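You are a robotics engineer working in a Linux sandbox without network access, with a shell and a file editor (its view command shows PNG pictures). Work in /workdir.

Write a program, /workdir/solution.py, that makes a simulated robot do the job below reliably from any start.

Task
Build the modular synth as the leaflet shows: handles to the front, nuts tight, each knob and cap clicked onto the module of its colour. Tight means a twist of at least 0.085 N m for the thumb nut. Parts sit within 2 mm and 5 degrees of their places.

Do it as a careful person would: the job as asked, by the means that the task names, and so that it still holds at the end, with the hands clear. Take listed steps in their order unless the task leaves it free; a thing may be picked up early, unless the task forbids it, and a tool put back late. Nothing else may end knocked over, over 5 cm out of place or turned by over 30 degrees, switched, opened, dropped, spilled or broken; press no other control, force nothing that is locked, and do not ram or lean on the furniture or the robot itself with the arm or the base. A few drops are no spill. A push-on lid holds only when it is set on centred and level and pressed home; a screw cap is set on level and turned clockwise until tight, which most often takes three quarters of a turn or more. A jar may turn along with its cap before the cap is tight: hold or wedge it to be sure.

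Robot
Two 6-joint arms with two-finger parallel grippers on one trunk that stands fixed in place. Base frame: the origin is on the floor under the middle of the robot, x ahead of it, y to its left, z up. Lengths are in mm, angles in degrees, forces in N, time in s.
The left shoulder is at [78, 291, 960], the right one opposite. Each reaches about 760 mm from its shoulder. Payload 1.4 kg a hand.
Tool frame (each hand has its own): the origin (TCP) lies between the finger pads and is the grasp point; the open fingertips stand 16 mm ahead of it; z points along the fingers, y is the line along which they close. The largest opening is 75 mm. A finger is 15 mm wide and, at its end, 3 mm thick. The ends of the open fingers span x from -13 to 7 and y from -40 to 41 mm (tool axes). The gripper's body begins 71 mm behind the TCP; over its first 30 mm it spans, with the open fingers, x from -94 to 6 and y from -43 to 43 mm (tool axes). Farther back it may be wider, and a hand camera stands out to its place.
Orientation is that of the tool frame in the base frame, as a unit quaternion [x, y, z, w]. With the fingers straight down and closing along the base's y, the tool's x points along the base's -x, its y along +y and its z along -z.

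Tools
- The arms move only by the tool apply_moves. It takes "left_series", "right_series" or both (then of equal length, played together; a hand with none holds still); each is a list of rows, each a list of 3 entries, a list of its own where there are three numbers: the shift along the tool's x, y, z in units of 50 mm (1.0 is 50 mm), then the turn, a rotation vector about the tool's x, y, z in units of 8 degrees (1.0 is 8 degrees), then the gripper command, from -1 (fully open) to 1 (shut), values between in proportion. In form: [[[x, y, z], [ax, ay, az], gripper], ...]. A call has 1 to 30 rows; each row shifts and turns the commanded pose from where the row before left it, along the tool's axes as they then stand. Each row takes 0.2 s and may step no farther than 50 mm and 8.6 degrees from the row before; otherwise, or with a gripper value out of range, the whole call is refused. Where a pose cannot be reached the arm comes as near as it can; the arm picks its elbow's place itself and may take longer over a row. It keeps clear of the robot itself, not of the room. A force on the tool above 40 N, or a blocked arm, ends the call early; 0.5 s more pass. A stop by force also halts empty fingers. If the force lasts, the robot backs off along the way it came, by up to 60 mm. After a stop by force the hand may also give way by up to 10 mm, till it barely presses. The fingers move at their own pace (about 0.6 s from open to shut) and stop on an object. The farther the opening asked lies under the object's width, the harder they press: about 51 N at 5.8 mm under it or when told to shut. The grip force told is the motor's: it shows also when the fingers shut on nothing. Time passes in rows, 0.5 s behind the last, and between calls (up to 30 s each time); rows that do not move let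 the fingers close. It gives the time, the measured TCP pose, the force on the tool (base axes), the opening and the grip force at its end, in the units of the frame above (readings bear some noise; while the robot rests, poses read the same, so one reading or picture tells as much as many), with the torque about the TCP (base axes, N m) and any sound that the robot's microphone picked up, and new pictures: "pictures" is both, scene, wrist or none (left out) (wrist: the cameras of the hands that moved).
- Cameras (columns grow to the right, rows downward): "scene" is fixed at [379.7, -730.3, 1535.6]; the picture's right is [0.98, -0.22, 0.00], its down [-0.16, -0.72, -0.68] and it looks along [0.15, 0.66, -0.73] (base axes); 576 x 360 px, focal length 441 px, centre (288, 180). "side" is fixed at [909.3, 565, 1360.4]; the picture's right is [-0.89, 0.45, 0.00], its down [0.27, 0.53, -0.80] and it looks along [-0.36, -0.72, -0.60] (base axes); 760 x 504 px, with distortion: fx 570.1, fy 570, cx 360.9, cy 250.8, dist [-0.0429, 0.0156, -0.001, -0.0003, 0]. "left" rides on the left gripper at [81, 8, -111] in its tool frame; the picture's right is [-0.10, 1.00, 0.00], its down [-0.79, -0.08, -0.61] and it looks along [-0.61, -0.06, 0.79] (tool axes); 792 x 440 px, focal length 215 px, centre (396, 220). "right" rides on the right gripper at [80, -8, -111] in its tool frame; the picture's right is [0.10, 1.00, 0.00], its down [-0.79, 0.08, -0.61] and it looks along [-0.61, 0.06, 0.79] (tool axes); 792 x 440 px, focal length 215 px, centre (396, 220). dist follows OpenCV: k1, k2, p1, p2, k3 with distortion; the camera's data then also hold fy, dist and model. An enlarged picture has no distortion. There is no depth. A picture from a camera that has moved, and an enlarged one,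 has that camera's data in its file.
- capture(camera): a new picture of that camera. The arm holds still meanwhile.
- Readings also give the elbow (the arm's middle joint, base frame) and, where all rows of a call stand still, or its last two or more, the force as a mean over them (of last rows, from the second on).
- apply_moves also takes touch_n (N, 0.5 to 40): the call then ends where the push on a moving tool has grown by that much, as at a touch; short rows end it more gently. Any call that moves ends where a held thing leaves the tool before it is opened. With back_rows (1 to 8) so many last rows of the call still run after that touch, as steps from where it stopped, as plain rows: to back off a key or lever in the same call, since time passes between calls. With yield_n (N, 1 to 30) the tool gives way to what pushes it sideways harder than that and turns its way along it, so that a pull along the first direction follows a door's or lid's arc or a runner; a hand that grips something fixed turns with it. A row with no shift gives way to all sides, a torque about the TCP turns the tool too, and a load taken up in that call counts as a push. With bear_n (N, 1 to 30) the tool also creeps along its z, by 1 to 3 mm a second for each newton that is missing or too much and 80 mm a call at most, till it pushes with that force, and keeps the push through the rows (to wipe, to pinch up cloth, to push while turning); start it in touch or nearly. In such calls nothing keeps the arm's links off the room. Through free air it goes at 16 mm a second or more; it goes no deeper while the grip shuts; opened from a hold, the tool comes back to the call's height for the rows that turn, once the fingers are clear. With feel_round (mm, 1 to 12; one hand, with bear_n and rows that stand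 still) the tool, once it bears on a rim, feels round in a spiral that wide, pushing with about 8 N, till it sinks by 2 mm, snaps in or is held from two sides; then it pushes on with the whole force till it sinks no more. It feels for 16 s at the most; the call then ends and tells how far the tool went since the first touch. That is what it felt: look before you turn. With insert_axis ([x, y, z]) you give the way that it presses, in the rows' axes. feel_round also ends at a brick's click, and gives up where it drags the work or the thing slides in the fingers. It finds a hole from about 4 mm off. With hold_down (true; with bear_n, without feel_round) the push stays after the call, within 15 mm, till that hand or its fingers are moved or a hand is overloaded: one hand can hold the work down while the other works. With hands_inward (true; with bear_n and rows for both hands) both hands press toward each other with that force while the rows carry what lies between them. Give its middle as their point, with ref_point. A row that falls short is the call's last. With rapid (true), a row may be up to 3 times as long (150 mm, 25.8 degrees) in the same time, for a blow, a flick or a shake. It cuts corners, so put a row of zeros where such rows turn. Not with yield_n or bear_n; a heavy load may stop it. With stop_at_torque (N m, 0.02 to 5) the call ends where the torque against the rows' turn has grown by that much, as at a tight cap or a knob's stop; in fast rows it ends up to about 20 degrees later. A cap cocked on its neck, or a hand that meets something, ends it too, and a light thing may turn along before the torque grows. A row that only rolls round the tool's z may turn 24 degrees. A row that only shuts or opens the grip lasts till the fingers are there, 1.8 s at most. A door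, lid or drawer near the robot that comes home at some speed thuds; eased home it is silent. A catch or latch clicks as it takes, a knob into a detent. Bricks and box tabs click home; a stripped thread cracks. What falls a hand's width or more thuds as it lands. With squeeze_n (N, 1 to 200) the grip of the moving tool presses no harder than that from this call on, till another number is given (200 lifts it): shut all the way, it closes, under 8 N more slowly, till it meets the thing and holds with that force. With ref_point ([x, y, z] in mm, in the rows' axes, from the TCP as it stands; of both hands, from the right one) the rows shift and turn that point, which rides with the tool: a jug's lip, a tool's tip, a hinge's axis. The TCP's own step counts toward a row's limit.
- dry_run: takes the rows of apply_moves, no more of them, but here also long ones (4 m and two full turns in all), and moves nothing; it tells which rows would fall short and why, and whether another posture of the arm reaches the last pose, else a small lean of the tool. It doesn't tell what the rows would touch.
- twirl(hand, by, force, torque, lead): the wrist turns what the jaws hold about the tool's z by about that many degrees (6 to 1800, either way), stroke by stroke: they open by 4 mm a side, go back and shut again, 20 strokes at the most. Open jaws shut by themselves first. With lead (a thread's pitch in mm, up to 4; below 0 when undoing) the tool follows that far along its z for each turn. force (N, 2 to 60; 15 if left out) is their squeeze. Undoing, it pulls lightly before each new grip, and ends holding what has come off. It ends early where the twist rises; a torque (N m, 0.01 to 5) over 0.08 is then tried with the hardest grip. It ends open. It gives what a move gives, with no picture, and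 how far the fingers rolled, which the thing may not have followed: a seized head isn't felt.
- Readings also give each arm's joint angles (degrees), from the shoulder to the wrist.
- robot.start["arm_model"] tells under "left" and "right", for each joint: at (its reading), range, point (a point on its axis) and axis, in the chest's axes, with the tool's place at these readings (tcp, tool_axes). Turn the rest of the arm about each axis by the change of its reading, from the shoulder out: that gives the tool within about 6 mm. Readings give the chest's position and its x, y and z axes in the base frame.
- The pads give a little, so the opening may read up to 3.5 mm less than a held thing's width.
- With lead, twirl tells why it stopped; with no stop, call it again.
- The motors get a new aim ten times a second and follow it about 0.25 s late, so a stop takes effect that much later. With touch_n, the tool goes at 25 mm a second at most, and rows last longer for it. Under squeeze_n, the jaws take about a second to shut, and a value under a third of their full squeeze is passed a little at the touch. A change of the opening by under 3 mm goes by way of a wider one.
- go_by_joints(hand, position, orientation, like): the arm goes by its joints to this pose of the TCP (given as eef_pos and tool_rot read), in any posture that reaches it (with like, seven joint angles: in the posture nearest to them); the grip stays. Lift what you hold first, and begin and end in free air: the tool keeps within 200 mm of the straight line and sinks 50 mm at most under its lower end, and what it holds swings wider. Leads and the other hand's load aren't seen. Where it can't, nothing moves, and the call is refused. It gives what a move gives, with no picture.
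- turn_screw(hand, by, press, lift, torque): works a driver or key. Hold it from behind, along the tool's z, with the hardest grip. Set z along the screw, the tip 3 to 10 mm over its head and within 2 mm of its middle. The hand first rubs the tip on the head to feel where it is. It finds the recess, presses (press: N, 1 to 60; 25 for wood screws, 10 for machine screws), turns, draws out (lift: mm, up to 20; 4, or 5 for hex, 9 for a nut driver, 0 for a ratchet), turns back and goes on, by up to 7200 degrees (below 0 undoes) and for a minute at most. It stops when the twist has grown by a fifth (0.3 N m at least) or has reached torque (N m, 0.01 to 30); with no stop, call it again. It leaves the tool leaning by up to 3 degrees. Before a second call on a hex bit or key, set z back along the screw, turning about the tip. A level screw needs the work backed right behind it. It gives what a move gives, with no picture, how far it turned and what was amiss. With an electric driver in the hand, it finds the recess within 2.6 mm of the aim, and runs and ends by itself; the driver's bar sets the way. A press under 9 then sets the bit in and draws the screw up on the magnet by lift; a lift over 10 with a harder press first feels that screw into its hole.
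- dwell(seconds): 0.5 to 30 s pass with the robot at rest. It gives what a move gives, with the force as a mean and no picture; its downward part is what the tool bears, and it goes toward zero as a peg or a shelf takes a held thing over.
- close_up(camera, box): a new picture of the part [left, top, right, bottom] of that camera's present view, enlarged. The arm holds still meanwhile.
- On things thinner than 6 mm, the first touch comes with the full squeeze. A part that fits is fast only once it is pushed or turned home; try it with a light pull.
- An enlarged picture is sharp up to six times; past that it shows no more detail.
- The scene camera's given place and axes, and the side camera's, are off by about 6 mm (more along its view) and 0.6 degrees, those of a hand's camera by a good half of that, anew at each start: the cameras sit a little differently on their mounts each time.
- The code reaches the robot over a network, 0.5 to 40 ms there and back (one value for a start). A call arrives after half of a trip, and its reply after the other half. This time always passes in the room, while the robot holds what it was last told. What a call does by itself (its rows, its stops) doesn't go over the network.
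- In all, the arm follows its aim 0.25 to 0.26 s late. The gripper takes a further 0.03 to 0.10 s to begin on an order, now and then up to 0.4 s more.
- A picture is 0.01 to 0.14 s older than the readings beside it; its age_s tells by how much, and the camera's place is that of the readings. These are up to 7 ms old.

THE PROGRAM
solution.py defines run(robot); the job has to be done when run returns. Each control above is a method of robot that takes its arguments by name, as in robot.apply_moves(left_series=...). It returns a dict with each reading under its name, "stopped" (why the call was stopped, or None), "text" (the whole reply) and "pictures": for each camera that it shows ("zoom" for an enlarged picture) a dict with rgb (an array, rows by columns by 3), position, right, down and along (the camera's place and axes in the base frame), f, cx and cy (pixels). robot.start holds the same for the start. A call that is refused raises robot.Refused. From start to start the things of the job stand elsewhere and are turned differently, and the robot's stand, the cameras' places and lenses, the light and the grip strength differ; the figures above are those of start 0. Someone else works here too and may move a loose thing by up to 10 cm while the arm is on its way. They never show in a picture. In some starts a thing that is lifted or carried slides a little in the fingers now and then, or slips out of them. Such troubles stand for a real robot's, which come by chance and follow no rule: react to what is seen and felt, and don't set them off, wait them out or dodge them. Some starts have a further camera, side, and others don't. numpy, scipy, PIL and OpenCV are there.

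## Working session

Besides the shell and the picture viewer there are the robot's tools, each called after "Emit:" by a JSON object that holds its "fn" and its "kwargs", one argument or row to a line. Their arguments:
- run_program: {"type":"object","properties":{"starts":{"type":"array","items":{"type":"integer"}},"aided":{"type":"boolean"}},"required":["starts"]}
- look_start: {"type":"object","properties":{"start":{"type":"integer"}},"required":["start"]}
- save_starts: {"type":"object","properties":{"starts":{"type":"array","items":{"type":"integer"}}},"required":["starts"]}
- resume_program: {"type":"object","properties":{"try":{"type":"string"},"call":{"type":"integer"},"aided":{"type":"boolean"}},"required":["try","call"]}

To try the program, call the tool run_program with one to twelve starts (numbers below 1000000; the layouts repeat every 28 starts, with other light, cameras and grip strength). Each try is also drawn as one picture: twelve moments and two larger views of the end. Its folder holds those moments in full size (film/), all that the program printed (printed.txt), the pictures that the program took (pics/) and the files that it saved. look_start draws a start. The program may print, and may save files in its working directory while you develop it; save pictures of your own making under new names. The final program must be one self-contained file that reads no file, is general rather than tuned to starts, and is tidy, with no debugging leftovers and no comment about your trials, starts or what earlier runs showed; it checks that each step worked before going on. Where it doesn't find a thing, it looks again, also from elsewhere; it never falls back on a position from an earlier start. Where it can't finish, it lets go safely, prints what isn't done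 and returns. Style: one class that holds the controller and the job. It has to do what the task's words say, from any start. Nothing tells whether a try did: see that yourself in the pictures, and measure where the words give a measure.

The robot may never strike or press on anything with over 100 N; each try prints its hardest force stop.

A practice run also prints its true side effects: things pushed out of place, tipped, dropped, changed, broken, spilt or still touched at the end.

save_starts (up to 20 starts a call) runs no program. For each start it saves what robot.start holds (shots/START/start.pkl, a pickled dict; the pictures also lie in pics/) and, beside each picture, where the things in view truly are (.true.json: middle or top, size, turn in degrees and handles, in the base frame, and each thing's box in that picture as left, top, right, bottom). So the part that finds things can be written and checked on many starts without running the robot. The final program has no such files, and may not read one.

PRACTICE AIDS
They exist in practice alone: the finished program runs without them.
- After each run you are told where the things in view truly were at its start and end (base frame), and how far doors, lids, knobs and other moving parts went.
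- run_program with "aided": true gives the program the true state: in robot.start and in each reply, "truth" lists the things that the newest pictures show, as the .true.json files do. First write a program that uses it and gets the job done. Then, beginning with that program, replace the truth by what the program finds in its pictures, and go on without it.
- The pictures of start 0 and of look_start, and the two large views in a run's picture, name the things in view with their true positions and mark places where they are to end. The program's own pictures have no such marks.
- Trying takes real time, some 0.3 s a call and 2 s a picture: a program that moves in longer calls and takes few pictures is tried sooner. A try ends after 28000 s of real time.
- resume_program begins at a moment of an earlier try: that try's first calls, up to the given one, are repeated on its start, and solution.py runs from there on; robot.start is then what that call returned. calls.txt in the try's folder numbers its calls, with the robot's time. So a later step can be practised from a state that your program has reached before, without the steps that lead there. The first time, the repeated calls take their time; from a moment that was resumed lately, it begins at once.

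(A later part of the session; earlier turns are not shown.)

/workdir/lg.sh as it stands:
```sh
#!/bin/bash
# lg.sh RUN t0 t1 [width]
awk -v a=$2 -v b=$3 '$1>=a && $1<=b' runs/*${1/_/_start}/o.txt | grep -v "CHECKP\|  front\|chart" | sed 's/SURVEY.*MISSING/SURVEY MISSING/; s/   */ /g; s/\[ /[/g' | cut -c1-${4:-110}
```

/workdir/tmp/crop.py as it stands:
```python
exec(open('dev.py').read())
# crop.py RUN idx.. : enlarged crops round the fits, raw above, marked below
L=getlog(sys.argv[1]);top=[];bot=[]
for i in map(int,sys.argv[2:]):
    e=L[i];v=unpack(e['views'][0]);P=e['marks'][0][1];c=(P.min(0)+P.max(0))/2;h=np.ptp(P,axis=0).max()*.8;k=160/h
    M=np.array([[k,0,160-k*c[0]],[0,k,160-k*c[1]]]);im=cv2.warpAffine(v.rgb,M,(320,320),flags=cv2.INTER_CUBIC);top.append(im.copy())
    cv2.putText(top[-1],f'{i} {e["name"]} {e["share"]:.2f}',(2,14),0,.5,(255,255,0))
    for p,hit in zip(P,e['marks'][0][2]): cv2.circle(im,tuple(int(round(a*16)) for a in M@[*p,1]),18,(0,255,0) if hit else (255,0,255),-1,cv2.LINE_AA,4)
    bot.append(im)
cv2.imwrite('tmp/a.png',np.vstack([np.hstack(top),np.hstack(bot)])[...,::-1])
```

```bash
cd /workdir; ./lg.sh 028_11 219 430 | grep "knob\|lowered\|grasped\|in hand" | awk '!/BAD/ || $8>0.6' | head -70 | cut -c1-100; ./lg.sh 028_11 1056 1064 | grep "cap"
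```

```text
227 #189 r red knob~1 sh 0.82 n 95 sur 0.8 d [-0. -0.1 -0.8 0.3 0.6 -0. ]
227 === MOUNT red knob [26. 0.]
227 PLAN red knob [354. -260.] 6.1 right [350. -257. 761.] h-45 l44 rest None
241 #195 r red knob~1 sh 0.98 n 209 sur 0.8 d [-0.2 -0. -0.4 -0.4 -0.5 -0. ]
242 #196 r red knob~1 sh 0.99 n 209 sur 1.4 d [-1.4 0.3 -0.1 -0.3 -0.2 0. ]
244 #197 r red knob~1 sh 0.98 n 205 sur 0.5 d [-0.1 -0.3 -0. -0.3 -0. -0.1]
245 #198 r red knob~1 sh 0.98 n 208 sur 1.2 d [0.1 0.3 0.7 -0.2 -0.1 -0.2]
246 grasped red~1 r [351. -257. 762.] h-45 l44 F [0.5, 1.1, -0.5] Tz 0.04 w 17.4 elb 145.0
246 in hand [1. 0.2 1.1 -0.1 -0.3 -0. ]
247 #199 r red knob~1 sh 0.98 n 137 sur 0.9 d [0.3 0.9 0.6 -0.6 -0. 0. ]
253 #200 r red knob~1 sh 0.92 n 129 sur 0.3 d [0. -0. 0.3 0.1 -0.1 0.1]
255 lowered 6.1 [-0.1 0.2] r [275. -180. 766.] h29 l-34 F [-1.2, -0.4, 12.0] Tz 0.04 w 17.4 elb 91.0
263 #205 r red knob~2 sh 0.97 n 194 sur 1.3 d [-0.9 -1.5 -0.2 -0.6 0.8 30.9]
263 #206 r red knob~2 BAD sh 0.66 n 132 sur 1.2 d [-1.3 -1.9 -0.7 -0.7 -0.4 31.8]
263 #207 r red knob~2 sh 0.97 n 201 sur 1.2 d [-0.9 -0.9 1.8 0.1 0.2 31.1]
263 #208 r red knob~2 BAD sh 0.67 n 153 sur 1.6 d [-1.6 -1.4 0.1 -1.1 -0.7 31.8]
271 #233 r red knob~2 sh 0.92 n 143 sur 1.7 d [-0.5 -0.5 -1.3 0.6 -1.1 29.8]
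271 #235 r red knob~2 sh 0.96 n 151 sur 1.9 d [-0.3 -0.5 -0.7 0.8 -1.3 29.8]
271 PLAN red knob [276. -179.] 8.3 right [280. -176. 760.] h30 l-36 rest None
278 #238 r red knob~2 sh 0.98 n 171 sur 1.8 d [-1.6 -2.3 1.7 0.1 -0. 0.4]
280 #239 r red knob~2 sh 0.98 n 200 sur 0.8 d [0.1 -0.2 1. 0.1 -0.2 -0.1]
282 #240 r red knob~2 sh 0.99 n 223 sur 0.7 d [0.1 -0. 0.9 -0.1 -0. -0.1]
283 grasped red~2 r [280. -178. 760.] h30 l-35 F [0.8, 0.6, 2.1] Tz 0.01 w 17.5 elb 88.0
283 in hand [-0.6 0.4 -0.4 0. 0.5 0.2]
284 #241 r red knob~2 sh 0.98 n 146 sur 0.5 d [0.1 -0.3 0.1 0.4 -0. 0.7]
290 #242 r red knob~2 sh 0.98 n 146 sur 0.2 d [0. -0. -0. 0.1 0. 0.1]
292 lowered 2.2 [-1.8 -0.2] r [266. 267. 763.] h90 l42 F [-3.1, -8.0, 6.7] Tz -0.01 w 17.5 elb 66.0
308 #246 l red knob BAD sh 0.67 n 56 sur 0.5 d [-6.7 -0.9 -0.2 -0.3 0.3 0.1]
308 #247 l red knob~1 sh 0.95 n 56 sur 0.5 d [-6.8 -0.5 -0.3 -0.3 0.1 0.1]
308 PLAN red knob [267. 270.] 6.0 right [267. 265. 761.] h90 l44 rest None
326 #253 r red knob~1 sh 0.97 n 203 sur 2.4 d [3.5 0.7 3.3 1.4 0.1 -0.2]
328 #254 r red knob~1 sh 0.99 n 210 sur 2.3 d [-1.4 -0.4 -0.2 1.2 0.2 0.1]
329 #255 r red knob~1 sh 0.99 n 206 sur 2.7 d [-0.5 0.6 1.3 1. 0.1 0.1]
330 #256 r red knob~1 sh 0.98 n 207 sur 1.9 d [-0.2 0.2 0.8 1.1 0.1 0.1]
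331 #257 r red knob~1 sh 0.99 n 209 sur 2.2 d [-0.1 0.4 1.1 1. 0.1 0.1]
332 #258 r red knob~1 sh 0.97 n 205 sur 3.0 d [-0.4 -0.7 -1.7 0.7 0.1 -0. ]
333 grasped red~1 r [268. 265. 762.] h90 l44 F [-0.1, -2.4, 1.0] Tz 0.02 w 17.2 elb 71.0
333 in hand [0.1 0.4 1.3 0.3 -0.1 -0.1]
335 #259 r red knob~1 sh 0.98 n 140 sur 0.5 d [0.1 0.1 0. 0.8 -0.2 0. ]
342 #260 r red knob~1 sh 0.98 n 139 sur 0.2 d [-0. 0. 0. -0. -0.1 -0.1]
345 lowered 6.4 [-0.4 2.5] r [276. -150. 767.] h-30 l-35 F [-0.7, -1.3, 9.8] Tz -0.09 w 17.2 elb 106
353 #266 r red knob~2 BAD sh 0.83 n 178 sur 6.0 d [-0.9 -0.9 -1. -2.6 -4.2 -32.5]
353 #267 r red knob~2 sh 0.84 n 162 sur 3.7 d [-1.1 -0.2 -1.1 -1.5 -2.5 57.7]
353 #268 r red knob~2 sh 0.85 n 169 sur 3.3 d [-1.2 -0.5 -0.7 -1.5 -2.3 -32.4]
353 #269 r red knob~2 BAD sh 0.84 n 179 sur 6.7 d [-0.6 -0.3 -0.6 -3. -4.7 57.5]
353 PLAN red knob [273. -151.] 12.9 right [277. -153. 761.] h-32 l-28 rest None
360 #271 r red knob~2 sh 0.96 n 167 sur 1.6 d [-2.3 0.1 1.7 -0.1 -0.2 -0.1]
362 #272 r red knob~2 sh 0.97 n 185 sur 1.8 d [0.5 -0.3 1. -0.8 -1. 0. ]
363 #273 r red knob~2 sh 0.96 n 192 sur 1.8 d [0.2 -0.2 0.1 -0.8 -1.3 0.1]
364 #274 r red knob~2 sh 0.96 n 192 sur 2.2 d [0.1 -0.6 0.5 -0.9 -1.5 -0.1]
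365 #275 r red knob~2 sh 0.97 n 193 sur 1.9 d [0.4 -0.4 0.4 -0.8 -1.2 -0. ]
366 #276 r red knob~2 sh 0.96 n 193 sur 1.6 d [0.2 0. 0.4 -0.7 -1.1 -0. ]
367 grasped red~2 r [276. -153. 763.] h-33 l-28 F [0.5, 1.0, 0.6] Tz 0.0 w 17.5 elb 114.0
367 in hand [-0. -0.6 2.2 -0.5 -0.1 -0.2]
369 #277 r red knob~2 sh 0.97 n 112 sur 1.8 d [1.2 -0.2 0.5 -1. -1.2 -0.4]
372 #278 r red knob~2 sh 0.96 n 113 sur 2.1 d [-1.3 1.8 0.1 -0.2 -0.4 0. ]
376 lowered -2.4 [1.6 -1.5] r [338. -239. 756.] h-59 l50 F [-2.8, 2.6, 13.5] Tz 0.04 w 17.5 elb 135.
387 #282 r red knob BAD sh 0.63 n 123 sur 0.4 d [-4.1 -1.1 0.7 -0.1 -0.1 0. ]
387 #283 r red knob~1 sh 0.93 n 158 sur 0.5 d [-4.3 -1.3 0.1 -0.4 -0. 0. ]
387 PLAN red knob [344. -245.] 7.3 left [341. -241. 760.] h-60 l44 rest None
404 #289 l red knob~1 sh 0.96 n 205 sur 0.9 d [0.7 1.5 0.4 -0.3 -0.1 -0. ]
406 #290 l red knob~1 sh 0.98 n 201 sur 2.7 d [-1.9 -0.8 0.2 -0.5 -0.1 -0. ]
407 #291 l red knob~1 sh 0.97 n 198 sur 2.6 d [-0.7 -0.7 1.3 -0.3 -0.1 0. ]
408 #292 l red knob~1 sh 0.98 n 197 sur 1.3 d [0. 0.2 -0.8 -0.2 0.2 -0. ]
410 grasped red~1 l [341. -241. 759.] h-60 l44 F [-0.5, 0.0, 1.7] Tz 0.0 w 17.3 elb 61.0
410 in hand [-0. -0.2 -0.8 0. 0.2 0.1]
411 #293 l red knob~1 sh 0.98 n 119 sur 1.0 d [0.1 -0.3 0.6 -0. -0.9 -0. ]
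420 #294 l red knob~1 sh 0.98 n 119 sur 0.2 d [-0. 0. 0.1 0.1 0. -0.3]
422 lowered 3.3 [1.3 1. ] l [276. 405. 763.] h1 l-35 F [3.6, 0.2, 8.3] Tz 0.06 w 17.3 elb 91.0
430 #300 l red knob~2 sh 0.89 n 174 sur 3.4 d [-1.1 -0.2 0.5 -0.2 -2.8 -1.2]
1064 #1434 r cap BAD sh 0.52 n 55 sur 2.0 d [-4.7 -1.2 2.1 1.1 0.4 18.5]
1064 #1435 r cap BAD sh 0.34 n 41 sur 0.6 d [-1.4 2.8 0.6 0. 0.2 17.1]
1064 #1436 r cap~1 BAD sh 0.42 n 49 sur 0.5 d [-0.6 0.1 0.4 0.1 0.2 17.1]
1064 #1437 r cap~1 BAD sh 0.60 n 59 sur 2.1 d [-4.9 -1.2 2.3 1.2 0.4 18.5]
1064 #1438 r cap~2 sh 0.87 n 82 sur 1.6 d [-3.2 -1.1 0.5 0.5 0.1 -71.8]
1064 #1439 r cap~2 sh 0.79 n 78 sur 0.7 d [-3.1 -1.1 0.2 0.5 0.1 18.2]
1064 #1440 r cap~2 sh 0.79 n 78 sur 1.6 d [-3.1 -1.1 0.3 0.6 0.1 -71.8]
1064 #1441 r cap~2 sh 0.87 n 82 sur 0.7 d [-3.2 -1.1 0.5 0.5 0.1 18.1]
1064 #1442 r cap~3 BAD sh 0.55 n 55 sur 1.4 d [-5.3 -1.4 -0.5 -1.1 0.1 19. ]
1064 #1443 r cap~3 BAD sh 0.60 n 57 sur 2.6 d [-2.3 -0.8 -2.2 -1.8 -0.6 18.7]
1064 #1444 r cap~3 BAD sh 0.57 n 55 sur 2.8 d [-2.9 -0.8 -2.1 -1.7 -0.1 -70.7]
1064 #1445 r cap~3 BAD sh 0.59 n 62 sur 1.1 d [-3.3 -0.4 -1.1 -0.7 -0.3 17.6]
1064 === MOUNT cap [24. 11.]
1064 PLAN cap [383. -131.] inf left [385. -136. 759.] h-72 l-36 rest None
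1064 !!! SETBACK call 1432 Setback: no hand can bring the cap to its seat. ['_attempt', 'mount', 'fetch', 'ins
```

```bash
cd /workdir; python tmp/crop.py 028_11 196 205 239 242 254; cp tmp/a.png tmp/b.png; python tmp/crop.py 028_11 274 290 300 1438 1439; python -c "
import cv2,numpy as np
cv2.imwrite('tmp/a.png',np.vstack([cv2.imread('tmp/b.png'),cv2.imread('tmp/a.png')]))"
```

```text
(no output)
```

View /workdir/tmp/a.png

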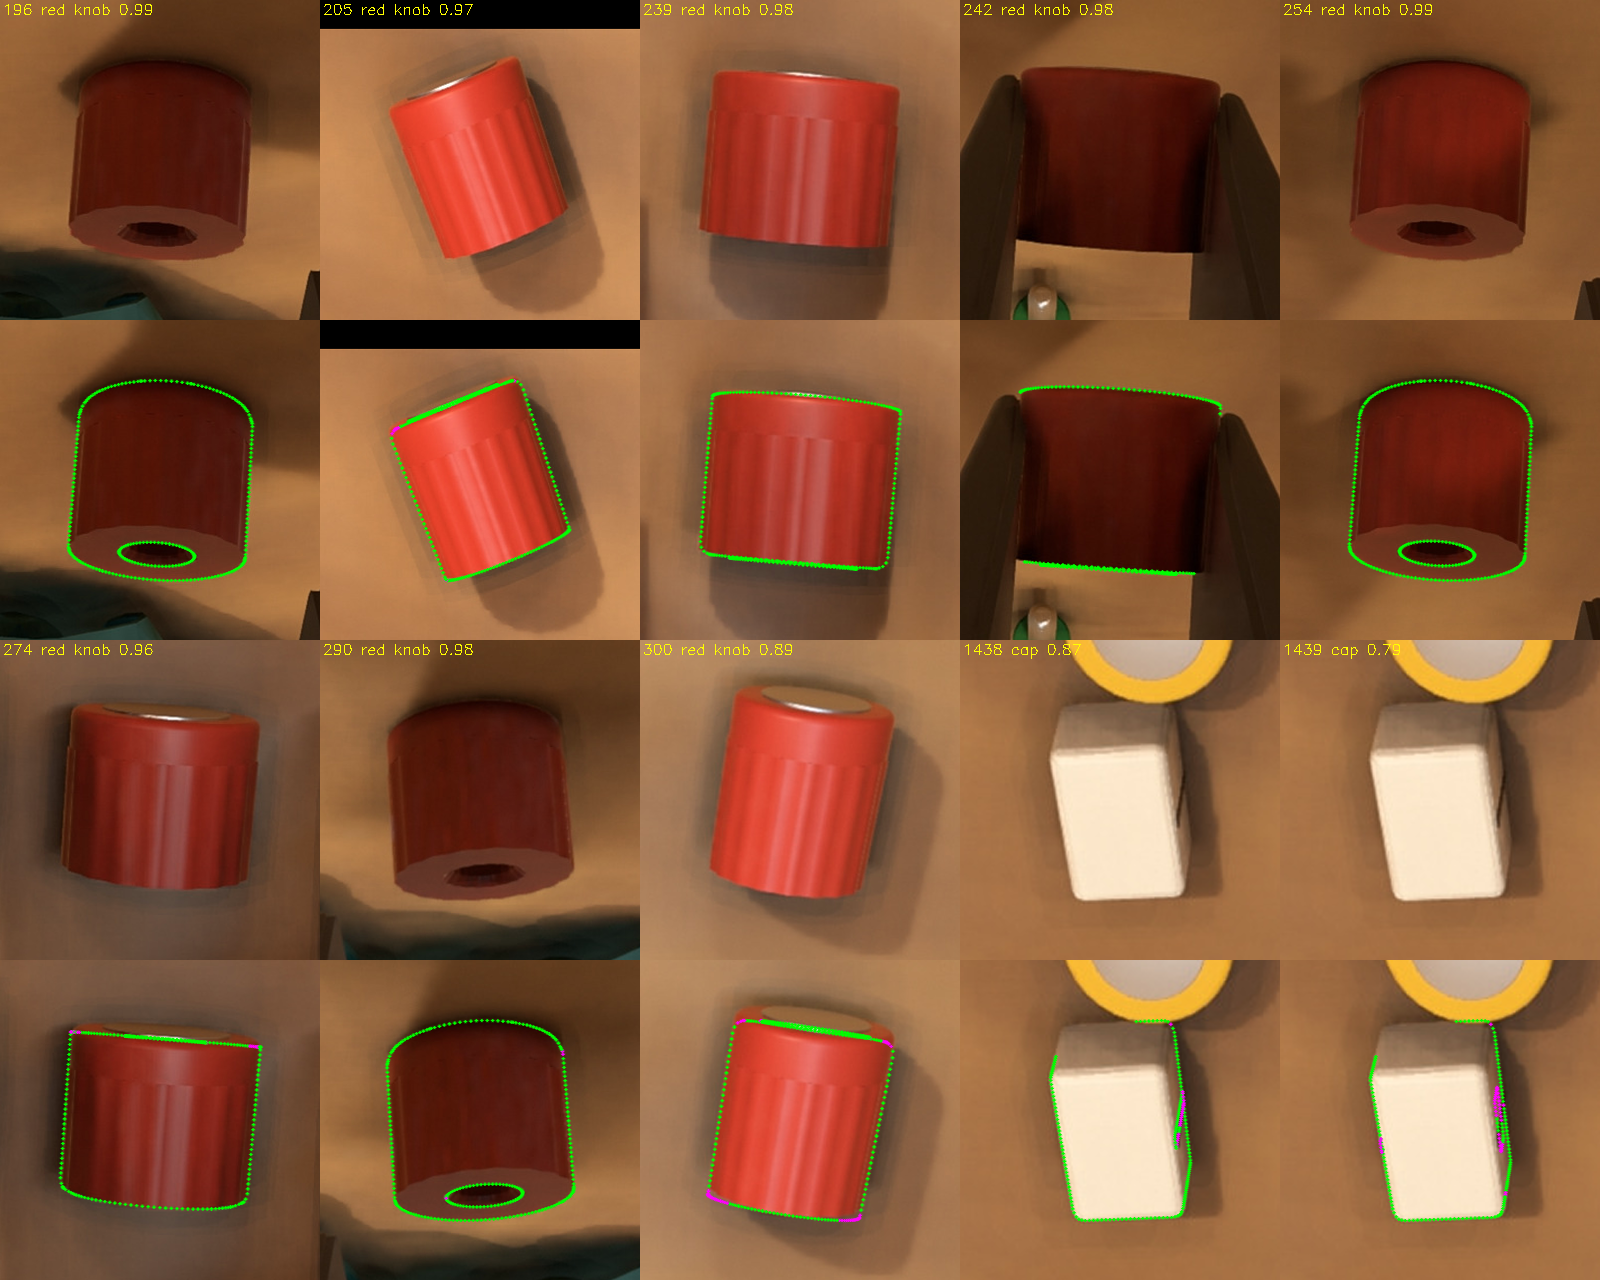

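```bash
cd /workdir; for r in 024_34 024_39 025_36 025_37 025_38 027_7 027_11 028_11 028_40 028_41; do f=$(ls runs/${r/_/_start}/o.txt); grep -B2 "misfit" $f | grep -A3 "module  sh\|board  sh" | awk '/module  sh|board  sh/{l=$0;n=0} /misfit/{n++; if(n==2)print l}' | sed 's/   */ /g; s/\[ /[/; s/module //' | cut -d' ' -f3- | sed "s/^/$r /"; done
```

```text
024_34 l board sh 0.77 n 703 sur 1.5 d [0.2 -0.2 0. -0.1 0.8 -0.1]
024_34 l red sh 0.97 n 621 sur 0.7 d [0.3 -0.1 0.1 -0.1 -0. 0.1]
024_34 r blue sh 0.94 n 546 sur 1.1 d [-0.4 0.3 0.8 0.1 0. 0.2]
024_34 l yellow sh 0.96 n 565 sur 0.5 d [-0.2 0.1 0.4 -0.1 -0.1 0. ]
024_34 r white sh 0.86 n 638 sur 0.6 d [-0.3 0.1 0.3 -0.1 -0.1 0.1]
024_39 l board sh 0.83 n 1623 sur 1.3 d [0.2 -0.2 -0.3 -0.2 -0.2 0.2]
024_39 l red sh 0.98 n 840 sur 1.1 d [-0. -0.1 0.4 -0.1 0.2 0.2]
024_39 l blue sh 0.94 n 603 sur 2.1 d [-0.3 -0.1 -0.1 -0.5 -0. 0.3]
024_39 l yellow sh 0.97 n 603 sur 0.8 d [0.2 -0.1 0.1 -0.1 -0.2 0.1]
024_39 r white sh 0.93 n 1063 sur 1.7 d [-0.8 0. -0.2 -0. 0.2 0.1]
025_36 r board sh 0.83 n 1612 sur 1.2 d [0.4 -0. 0. 0.2 -0.1 0.1]
025_36 l red sh 0.95 n 549 sur 2.7 d [0.2 -0.1 0.5 -0.1 -0.5 -0.5]
025_37 r board sh 0.90 n 1758 sur 2.0 d [-0.3 -0.2 0.1 0.4 -0.1 -0.1]
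025_37 l red sh 0.96 n 576 sur 0.8 d [-0.2 0.1 0.4 -0.1 0. -0.2]
025_38 l board sh 0.85 n 1652 sur 1.8 d [0.4 -0.1 -0.2 -0.3 0.3 -0.1]
025_38 l red sh 0.95 n 542 sur 1.2 d [0.4 0.3 0.3 -0. 0. -0.1]
027_7 l board sh 0.83 n 1616 sur 1.5 d [-0.3 -0.2 -0.3 -0.2 0.2 0.1]
027_7 l red sh 0.95 n 555 sur 1.0 d [0.2 -0. 0.2 -0. -0.1 -0.2]
027_7 r white sh 0.88 n 655 sur 1.0 d [0.3 -0.3 0.2 0. -0.1 -0.1]
027_11 l board sh 0.81 n 1577 sur 1.0 d [-0.1 -0. 0.2 -0.1 -0.1 -0.2]
027_11 l red sh 0.95 n 840 sur 1.7 d [0.5 0.1 0.7 0.1 0.1 0. ]
027_11 r white sh 0.82 n 944 sur 1.5 d [-0.8 0.5 0.9 0.2 0.1 0.2]
028_11 l board sh 0.82 n 1605 sur 1.3 d [-0.5 -0.3 0.1 -0.2 -0.1 0. ]
028_11 l red sh 0.96 n 811 sur 1.1 d [-0. 0. 0.4 -0.1 0.2 0. ]
028_11 r white sh 0.87 n 979 sur 2.7 d [0.3 1.3 0.8 0.1 -0. 0.1]
028_40 r board sh 0.86 n 1684 sur 1.6 d [0.2 0.1 -0.3 0.2 -0.4 0.1]
028_40 l red sh 0.96 n 575 sur 0.6 d [0. 0.3 0.1 -0.1 0. -0. ]
028_40 r blue sh 0.97 n 577 sur 0.9 d [-0.1 -0.3 0.4 -0.3 -0. 0. ]
028_40 l yellow sh 0.97 n 620 sur 1.1 d [-0.1 -0.4 0.3 -0.3 0. 0. ]
028_40 r white sh 0.92 n 647 sur 0.6 d [0.1 1.1 1.4 2. -0.3 -0.1]
028_41 l board sh 0.83 n 1597 sur 1.0 d [0.2 0.2 0.1 -0.2 0.2 -0.1]
028_41 l red sh 0.96 n 546 sur 0.7 d [-0.5 -0.1 0.6 -0.1 -0. -0.1]
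028_41 r blue sh 0.98 n 577 sur 0.6 d [-0.5 1.3 1.3 2.2 0.6 -0.1]
028_41 l yellow sh 0.92 n 798 sur 1.8 d [0.6 -0.4 -0.2 -0.1 -0.4 -0. ]
028_41 r white sh 0.93 n 725 sur 0.7 d [-0.1 0.1 -0. 0. -0.1 0.2]
```

```bash
cd /workdir && wc -l src/*.py && cat mk.sh rep.py && cat src/a_head.py src/b_shapes.py src/c_models.py
```

```text
   83 src/a_head.py
  113 src/b_shapes.py
  131 src/c_models.py
  189 src/d_vision.py
  109 src/debug.py
   79 src/e_arm.py
  116 src/f_maps.py
  365 src/g_core.py
  184 src/h_survey.py
  133 src/i_plan.py
  215 src/j_hands.py
  125 src/k_job.py
 1842 total
#!/bin/bash
# mk.sh [experiment files]: dev build
cd /workdir; cat src/[a-w]_*.py src/debug.py "$@" > solution.py; python -c "import ast;ast.parse(open('solution.py').read())"
import glob
def rep(a,b,n=1):
    hit=[f for f in glob.glob('/workdir/src/*.py') if a in open(f).read()]
    assert len(hit)==1,(hit,a)
    s=open(hit[0]).read();assert s.count(a)==n,(s.count(a),a)
    open(hit[0],'w').write(s.replace(a,b))
def method(name,new):
    import re
    for f in glob.glob('/workdir/src/[a-w]_*.py'):
        s=open(f).read();m=re.search(r'^( *)def '+name+r'\(.*\n(?:\1 .*\n|\n(?=\1 ))*',s,re.M)
        if m: open(f,'w').write(s[:m.start()]+(new.strip('\n')+'\n' if new else '')+s[m.end()+(not new):]);return
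    assert 0,name
"""Builds the modular synth: power board, four modules, thumb nuts, knobs and slider caps.

The arms' readings are too rough for the fits, so each grasp and each fit is steered by the
hand camera, which measures the part and its place by matching their outlines to a model.
Lengths are in mm and angles in degrees; a pose is a 4 x 4 matrix.
"""
from functools import cache
from itertools import product
from types import SimpleNamespace as Record

import cv2
import numpy as np
from numpy.linalg import inv, norm
from scipy.spatial import ConvexHull
from scipy.spatial.transform import Rotation

# ---------------------------------------------------------------- poses

UP = np.array([0.0, 0.0, 1.0])


def rot(vector):
    return Rotation.from_rotvec(vector, degrees=True).as_matrix()


def turn_of(pose):
    return Rotation.from_matrix(pose[..., :3, :3]).as_rotvec(degrees=True)


def frame(place=(0, 0, 0), axes=np.eye(3)):
    pose = np.eye(4)
    pose[:3, :3], pose[:3, 3] = axes, place
    return pose


def level(x=0.0, y=0.0, z=0.0, yaw=0.0):
    return frame((x, y, z), rot((0, 0, yaw)))


def up(pose, height):
    return level(z=height) @ pose


def yaw_of(pose):
    return np.degrees(np.arctan2(pose[1, 0] - pose[0, 1], pose[0, 0] + pose[1, 1]))


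def wrap(angle, period=360):
    return (angle + period / 2) % period - period / 2


def carry(pose, points):
    """Points of a pose's frame in the outer frame, for one pose or many."""
    return np.asarray(points, float) @ pose[..., :3, :3].swapaxes(-1, -2) + pose[..., None, :3, 3]


def nudged(pose, step):
    """The pose shifted by step[:3] and turned about its own origin by step[3:], in outer axes."""
    return frame(pose[:3, 3] + step[:3], rot(step[3:]) @ pose[:3, :3])


def gap(goal, pose):
    """The step that nudges pose to goal."""
    return np.r_[goal[:3, 3] - pose[:3, 3], turn_of(goal[:3, :3] @ pose[:3, :3].T)]


def between(start, end, pace, turn):
    """Evenly spaced poses from just after start up to end."""
    step = gap(end, start)
    count = int(max(norm(step[:3]) / pace, norm(step[3:]) / turn)) + 1
    return [nudged(start, step * (k + 1) / count) for k in range(count)]


def both(axes):
    """Takes both halves of a nudge from the given axes to the outer ones."""
    return np.kron(np.eye(2), axes)


def turning(points, axes, place):
    """The nudges at a place by one degree about each of the axes through the points, as columns."""
    return np.vstack([np.radians(np.cross(axes, place - points)).T, axes.T])


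# ---------------------------------------------------------------- shapes

def convex(corners, paint=None, sharp=False):
    """A solid. Its paint says how its outline shows, if at all; a sharp one also shows the edges within its outline."""
    return Record(corners=np.array(corners, float), paint=paint, sharp=sharp)


def prism(rim, z0, z1, paint=None, sharp=False):
    return convex([(x, y, z) for x, y in rim for z in (z0, z1)], paint, sharp)


def box(x0, x1, y0, y1, z0, z1, paint=None):
    return prism(list(product((x0, x1), (y0, y1))), z0, z1, paint)


def ring(x, y, radius, sides=32):
    angles = np.arange(sides) * 2 * np.pi / sides
    return np.c_[x + radius * np.cos(angles), y + radius * np.sin(angles)]


def drum(x, y, radius, z0, z1, paint=None, sharp=False):
    return prism(ring(x, y, radius, 32 if radius > 4 else 16), z0, z1, paint, sharp)


def lathed(x, y, profile, paint=None, sides=32):
    return convex(np.vstack([np.c_[ring(x, y, r, sides), np.full(sides, z)] for r, z in profile]), paint)


def rounded_box(x0, x1, y0, y1, z0, z1, radius, paint=None):
    ends = np.sort([[x0, x1], [y0, y1], [z0, z1]])
    core = np.array(list(product(*(ends + [radius, -radius]))))
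    ways = np.array([way for way in product((-1, 0, 1), repeat=3) if any(way)])
    return convex((core[:, None] + radius * ways / norm(ways, axis=1)[:, None]).reshape(-1, 3), paint)


def moved(solids, pose):
    return [convex(carry(pose, solid.corners), solid.paint, solid.sharp) for solid in solids]


def cloud_of(solids, spacing):
    """Points spread over solids: along their edges, and twice as far apart across their faces."""
    points = []
    for solid in solids:
        for a, b, c in solid.corners[ConvexHull(solid.corners).simplices]:
            points += [np.linspace(start, end, int(norm(end - start) / spacing) + 2) for start, end in ((a, b), (b, c), (c, a))]
            points.append([(a + b + c) / 3])
    points = np.vstack(points)
    return points[np.unique(np.rint(points / spacing), axis=0, return_index=True)[1]]


def shape_of(solids, spacing=1.2):
    """Points along all edges of the solids, each with its edge's way and its two faces' normals."""
    rows, bodies = [], []
    for index, solid in enumerate(solids):
        hull = ConvexHull(solid.corners)
        if hull.volume > 0.1 * hull.area:
            middle = solid.corners.mean(0)
            bodies.append((np.unique(hull.equations.round(5), axis=0), middle,
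                           norm(solid.corners - middle, axis=1).max()))
        if solid.paint is None:
            continue
        normals = hull.equations[:, :3]
        for face, corner in product(range(len(normals)), range(3)):
            other = hull.neighbors[face, corner]
            if other > face and normals[face] @ normals[other] < 0.9999:
                a, b = solid.corners[np.delete(hull.simplices[face], corner)]
                count = max(1, round(norm(b - a) / spacing))
                rows += [np.r_[a + (b - a) * (k + 0.5) / count, (b - a) / count,
                               normals[face], normals[other], index] for k in range(count)]
    rows = np.reshape(rows, (-1, 13))
    for index, solid in enumerate(solids):
        planes = ConvexHull(solid.corners).equations
        alike = [k for k, other in enumerate(solids) if other.paint == solid.paint and k != index]
        seams = np.isin(rows[:, 12], alike) & ((rows[:, :3] @ planes[:, :3].T + planes[:, 3]).max(1) < 0.005)
        rows = rows[~seams]
    owner = rows[:, 12].astype(int)
    sharp = np.array([solid.sharp for solid in solids])[owner] & ((rows[:, 6:9] * rows[:, 9:12]).sum(1) < 0.5)
    corners = np.vstack([solid.corners for solid in solids])
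    return Record(solids=solids, bodies=bodies, corners=corners[ConvexHull(corners).vertices],
                  size=norm(corners[:, :2], axis=1).max(), points=rows[:, :3], steps=rows[:, 3:6],
                  faces=rows[:, 6:12].reshape(-1, 2, 3), sharp=sharp,
                  paints=np.array([str(solid.paint) for solid in solids])[owner])


def joined(parts):
    """One shape made of several, each given with its pose."""
    whole = Record(bodies=[(planes @ inv(pose), carry(pose, [middle])[0], radius)
                           for shape, pose in parts for planes, middle, radius in shape.bodies])
    whole.points, whole.steps, whole.faces, whole.sharp, whole.paints = map(np.concatenate, zip(*(
        (carry(pose, shape.points), shape.steps @ pose[:3, :3].T, shape.faces @ pose[:3, :3].T, shape.sharp, shape.paints)
        for shape, pose in parts)))
    return whole


def hidden(shape, eye, points, margin=0.0):
    """Which points a shape hides from the eye, all in the shape's frame."""
    rays = eye - points
    lengths = norm(rays, axis=1)
    rays = rays / lengths[:, None]
    result = np.zeros(len(points), bool)
    for planes, middle, radius in shape.bodies:
        offsets = middle - points
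        aside = (offsets ** 2).sum(1) - (offsets * rays).sum(1) ** 2
        near = np.flatnonzero(~result & (aside < (radius + abs(margin)) ** 2))
        if len(near):
            heights = points[near] @ planes[:, :3].T + planes[:, 3] - margin
            slopes = rays[near] @ planes[:, :3].T + 1e-12
            enter = np.where(slopes < 0, -heights / slopes, 0.0).max(1)
            leave = np.where(slopes > 0, -heights / slopes, np.inf).min(1)
            result[near] = np.minimum(leave, lengths[near]) > np.maximum(enter, 0) + 0.05
    return result


# ---------------------------------------------------------------- the kit
# A thing's frame lies in the middle of its underside, with x to the synth's rear and y to its left.

RAIL_TOP, PANEL_TOP, PANEL = 52.0, 26.6, 2.1
SLOTS = dict(red=76.3, blue=25.43, yellow=-25.43, white=-76.3)
KNOB_COLOURS = ("red", "blue", "yellow")
SHAFTS, LEVERS = ((26, 0), (-12, 0)), ((24, 11), (-8, -11))
LETTERING = np.array([(-72.5, y, z) for y in np.arange(37, 89, 0.7) for z in range(24, 33)])


def case_solids():
    solids = [box(-70, 70, -102.25, 102.25, 6.88, 6.9, "blue"), box(-70, 70, -104, 104, 4, 6.3),
              box(-72, -71.98, -104, 104, 3.8, 51.95, "any")]
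    for s, stud in ((-1, 5.95), (1, 9.15)):
        profile = [(1.8, RAIL_TOP + 0.2), (1.8, RAIL_TOP + stud - 1), (1, RAIL_TOP + stud)]
        solids += [box(s * 55.3, s * 68, -102.2, 102.2, RAIL_TOP, RAIL_TOP + 0.02, "light"),
                   box(s * 55.7, s * 68, -103, 103, 44, 51.6), box(s * 68, s * 71.5, -103, 103, 4, 51.3),
                   rounded_box(-74.2, 74.2, s * 102.3, s * 114.3, 0.2, 54.35, 2, "any"),
                   drum(0, s * 80.2, 4.92, 10.8, 10.82, "any"), drum(0, s * 80.2, 2, 11, 17.4)]
        solids += [lathed(s * 61.25, y, profile, "any", 16) for y in SLOTS.values()]
    return solids


def board_solids():
    solids = [box(-20, 20, -90, 90, 0.6, 1.6, "green"), box(-14, 14, -11, 11, 1.6, 13.6)]
    for s in (-1, 1):
        solids += [drum(0, s * 80, 2.8, 1.6, 1.62, "any")]
        solids += [box(-4.4, 4.4, s * y, s * (y + 23.7), 2, 8.9, "dark") for y in (18.15, 46.1)]
    return solids + [box(-13.9, 13.9, y - 0.9, y + 0.9, 14.4, 14.42, "light") for y in range(-10, 11, 5)]


def module_solids(colour):
    solids = [prism(list(product((-66.23, 66.23), (-24.9, 24.9))), -1.53, 0, colour, sharp=True),
              box(-51, 51, -22, 22, -PANEL_TOP, -2), rounded_box(-52.9, -41.1, -6.95, 6.95, 0.2, 20.05, 1.2, "any")]
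    for s in (-1, 1):
        solids += [drum(s * 61.25, 0, 2.66, 0, 0.02, "any"), drum(-35.95, s * 15.96, 3.94, 0, 2.18, "any", sharp=True),
                   drum(-35.95, s * 15.96, 1.65, 2.16, 2.18, "dark")]
    if colour in KNOB_COLOURS:
        solids += [lathed(x, y, [(2.97, 2.1), (2.97, 12), (2.1, 13)], "any") for x, y in SHAFTS]
    else:
        for x, y in LEVERS:
            solids += [box(-19.93, 35.8, y - 0.93, y + 0.93, 0.42, 0.44, "dark"),
                       rounded_box(x - 4.93, x + 4.93, y - 2.9, y + 2.9, 0, 2, 0.4, "dark"),
                       box(x - 2.35, x + 2.35, y - 0.75, y + 0.75, 2.1, 10.8, "any")]
    return moved(solids, level(z=PANEL_TOP))


def knob_solids(colour):
    return [lathed(0, 0, [(9.58, 0), (9.55, 15), (9.3, 15.6), (8.6, 15.95)], colour),
            drum(0, 0, 6.46, 16.13, 16.15, "any")]


def nut_solids():
    return [drum(0, 0, 7.58, 3.1, 14, "any", sharp=True), drum(0, 0, 2.27, 14.03, 14.05, "any"), drum(0, 0, 4.8, 0, 3)]


def cap_solids():
    return [rounded_box(-9.97, 9.97, -6.53, 6.53, 0, 13.7, 1.25, "any"),
            box(-0.69, 0.69, -5.5, 5.5, 13.76, 13.78, "dark")]


def tool_at(place, heading=0.0, lean=0.0):
    """A tool pose with the fingers down, leaning so that they point out along the heading."""
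    return frame(place, rot((0, 0, heading)) @ rot((0, 180 - lean, 0)))


PAD = np.array([1.0, 0.0, 8.0])  # where the fingertips hold a thing, in the tool's frame


def kind_of(solids, tint, face, holds, symmetry=1, entry=0.0, leans=range(-8, 49, 4)):
    """A kind of thing.

    Seen from above it has a face (length, breadth, height) of a tint. A hold is (place, heading, width).
    It looks the same at so many turns as its symmetry says, and meets its seat at the entry height.
    """
    shape = shape_of(solids, 1.2 if face[0] > 30 else 0.5)
    low, high = shape.corners.min(0), shape.corners.max(0)
    grips = [Record(pose=tool_at(place, heading, lean) @ frame(-PAD), width=width)
             for place, heading, width in holds for lean in leans]
    return Record(shape=shape, tint=tint, face=face, small=face[0] < 30, round=symmetry > 2, grips=grips, entry=entry,
                  cloud=np.array(list(product(*(np.linspace(a, b, int(2 + (b - a) / 15)) for a, b in zip(low, high))))),
                  spins=np.array([level(yaw=-360 * k / symmetry) for k in range(symmetry)]), righting=None)


def standing(solids, axes):
    """The pose in which solids, turned to these axes, stand over the origin, and their extent there."""
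    corners = np.vstack([solid.corners for solid in solids]) @ axes.T
    return frame(np.ptp(corners, axis=0) * [-0.5, -0.5, 0] - corners.min(0), axes), np.ptp(corners, axis=0)


def tipped(kind, underside):
    """The kinds for a small part that lies on a side or on its top; a turn about y takes it towards upright."""
    solids, kinds = [*kind.shape.solids, *underside], []
    for pitch, yaw in ((-180, 90), (-90, 90), (-90, 0))[:3 - kind.round]:
        pose, extent = standing(solids, rot((0, pitch, 0)) @ rot((0, 0, yaw)))
        holds = [((0, 0, 11), heading, extent[1]) for heading in (0, 180)]
        kinds.append(kind_of(moved(solids, pose), kind.tint, extent, holds, len(kind.spins) if pitch == -180 else 1,
                             leans=range(-36, 45, 8)))
        kinds[-1].righting = standing(moved(solids, pose), rot((0, 78, 0)))[0]
    return kinds


CASE_HOLDS = [hold for s, end in product((-1, 1), repeat=2) for hold in (
    ((31 * end, 108.7 * s, 45), 90 + 90 * end, 12), ((63.4 * s, 48 * end, 45), -90 * end, 17))]
HANDLE_HOLDS = [((-47, 0, PANEL_TOP + 13), 90 * k, 12 if k % 2 else 14) for k in range(4)]
KINDS = {
    "board": kind_of(board_solids(), "green", (40, 180, 2), [((0, 0, 12), 90, 28)], 2, 6.6),
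    **{f"{colour} module": kind_of(module_solids(colour), colour, (132, 50, PANEL_TOP), HANDLE_HOLDS, 1, 9.4)
       for colour in SLOTS},
    "case": kind_of(case_solids(), "dark", (110, 205, RAIL_TOP), CASE_HOLDS),
    **{f"{colour} knob": kind_of(knob_solids(colour), colour, (19, 19, 16), [((0, 0, 11.5), 0, 19)], 24, 10.5)
       for colour in KNOB_COLOURS},
    "cap": kind_of(cap_solids(), "white", (20, 13, 14), [((0, 0, 11), 0, 13), ((0, 0, 11), 90, 20)], 2, 8.8),
    "nut": kind_of(nut_solids(), "metal", (15, 15, 14), [((0, 0, 11.5), 0, 15)], 24, 7.3),
}
TIPPED = {
    **{f"{colour} knob": tipped(KINDS[f"{colour} knob"], [drum(0, 0, 4.1, -0.04, -0.02, "any")]) for colour in KNOB_COLOURS},
    "cap": tipped(KINDS["cap"], [box(-3.3, 3.3, -1.7, 1.7, -0.04, -0.02, "dark")]),
    "nut": tipped(KINDS["nut"], [drum(0, 0, 4.95, 0, 3.05, "any", sharp=True), drum(0, 0, 2.8, -0.04, -0.02, "any")]),
}

# The leaflet's steps: the kind of part, what it goes on, and its seat there.
LEAFLET = [
    ("board", "case", level(z=11)),
    *((f"{colour} module", "case", level(0, y, RAIL_TOP + PANEL - PANEL_TOP)) for colour, y in SLOTS.items()),
    *(("nut", "case", level(61.25, SLOTS[colour], RAIL_TOP + PANEL)) for colour in ("red", "white", "blue", "yellow")),
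    *((f"{colour} knob", f"{colour} module", level(x, y, PANEL_TOP + 2)) for colour in KNOB_COLOURS for x, y in SHAFTS),
    *(("cap", "white module", level(x, y, PANEL_TOP + 2)) for x, y in LEVERS),
]
```

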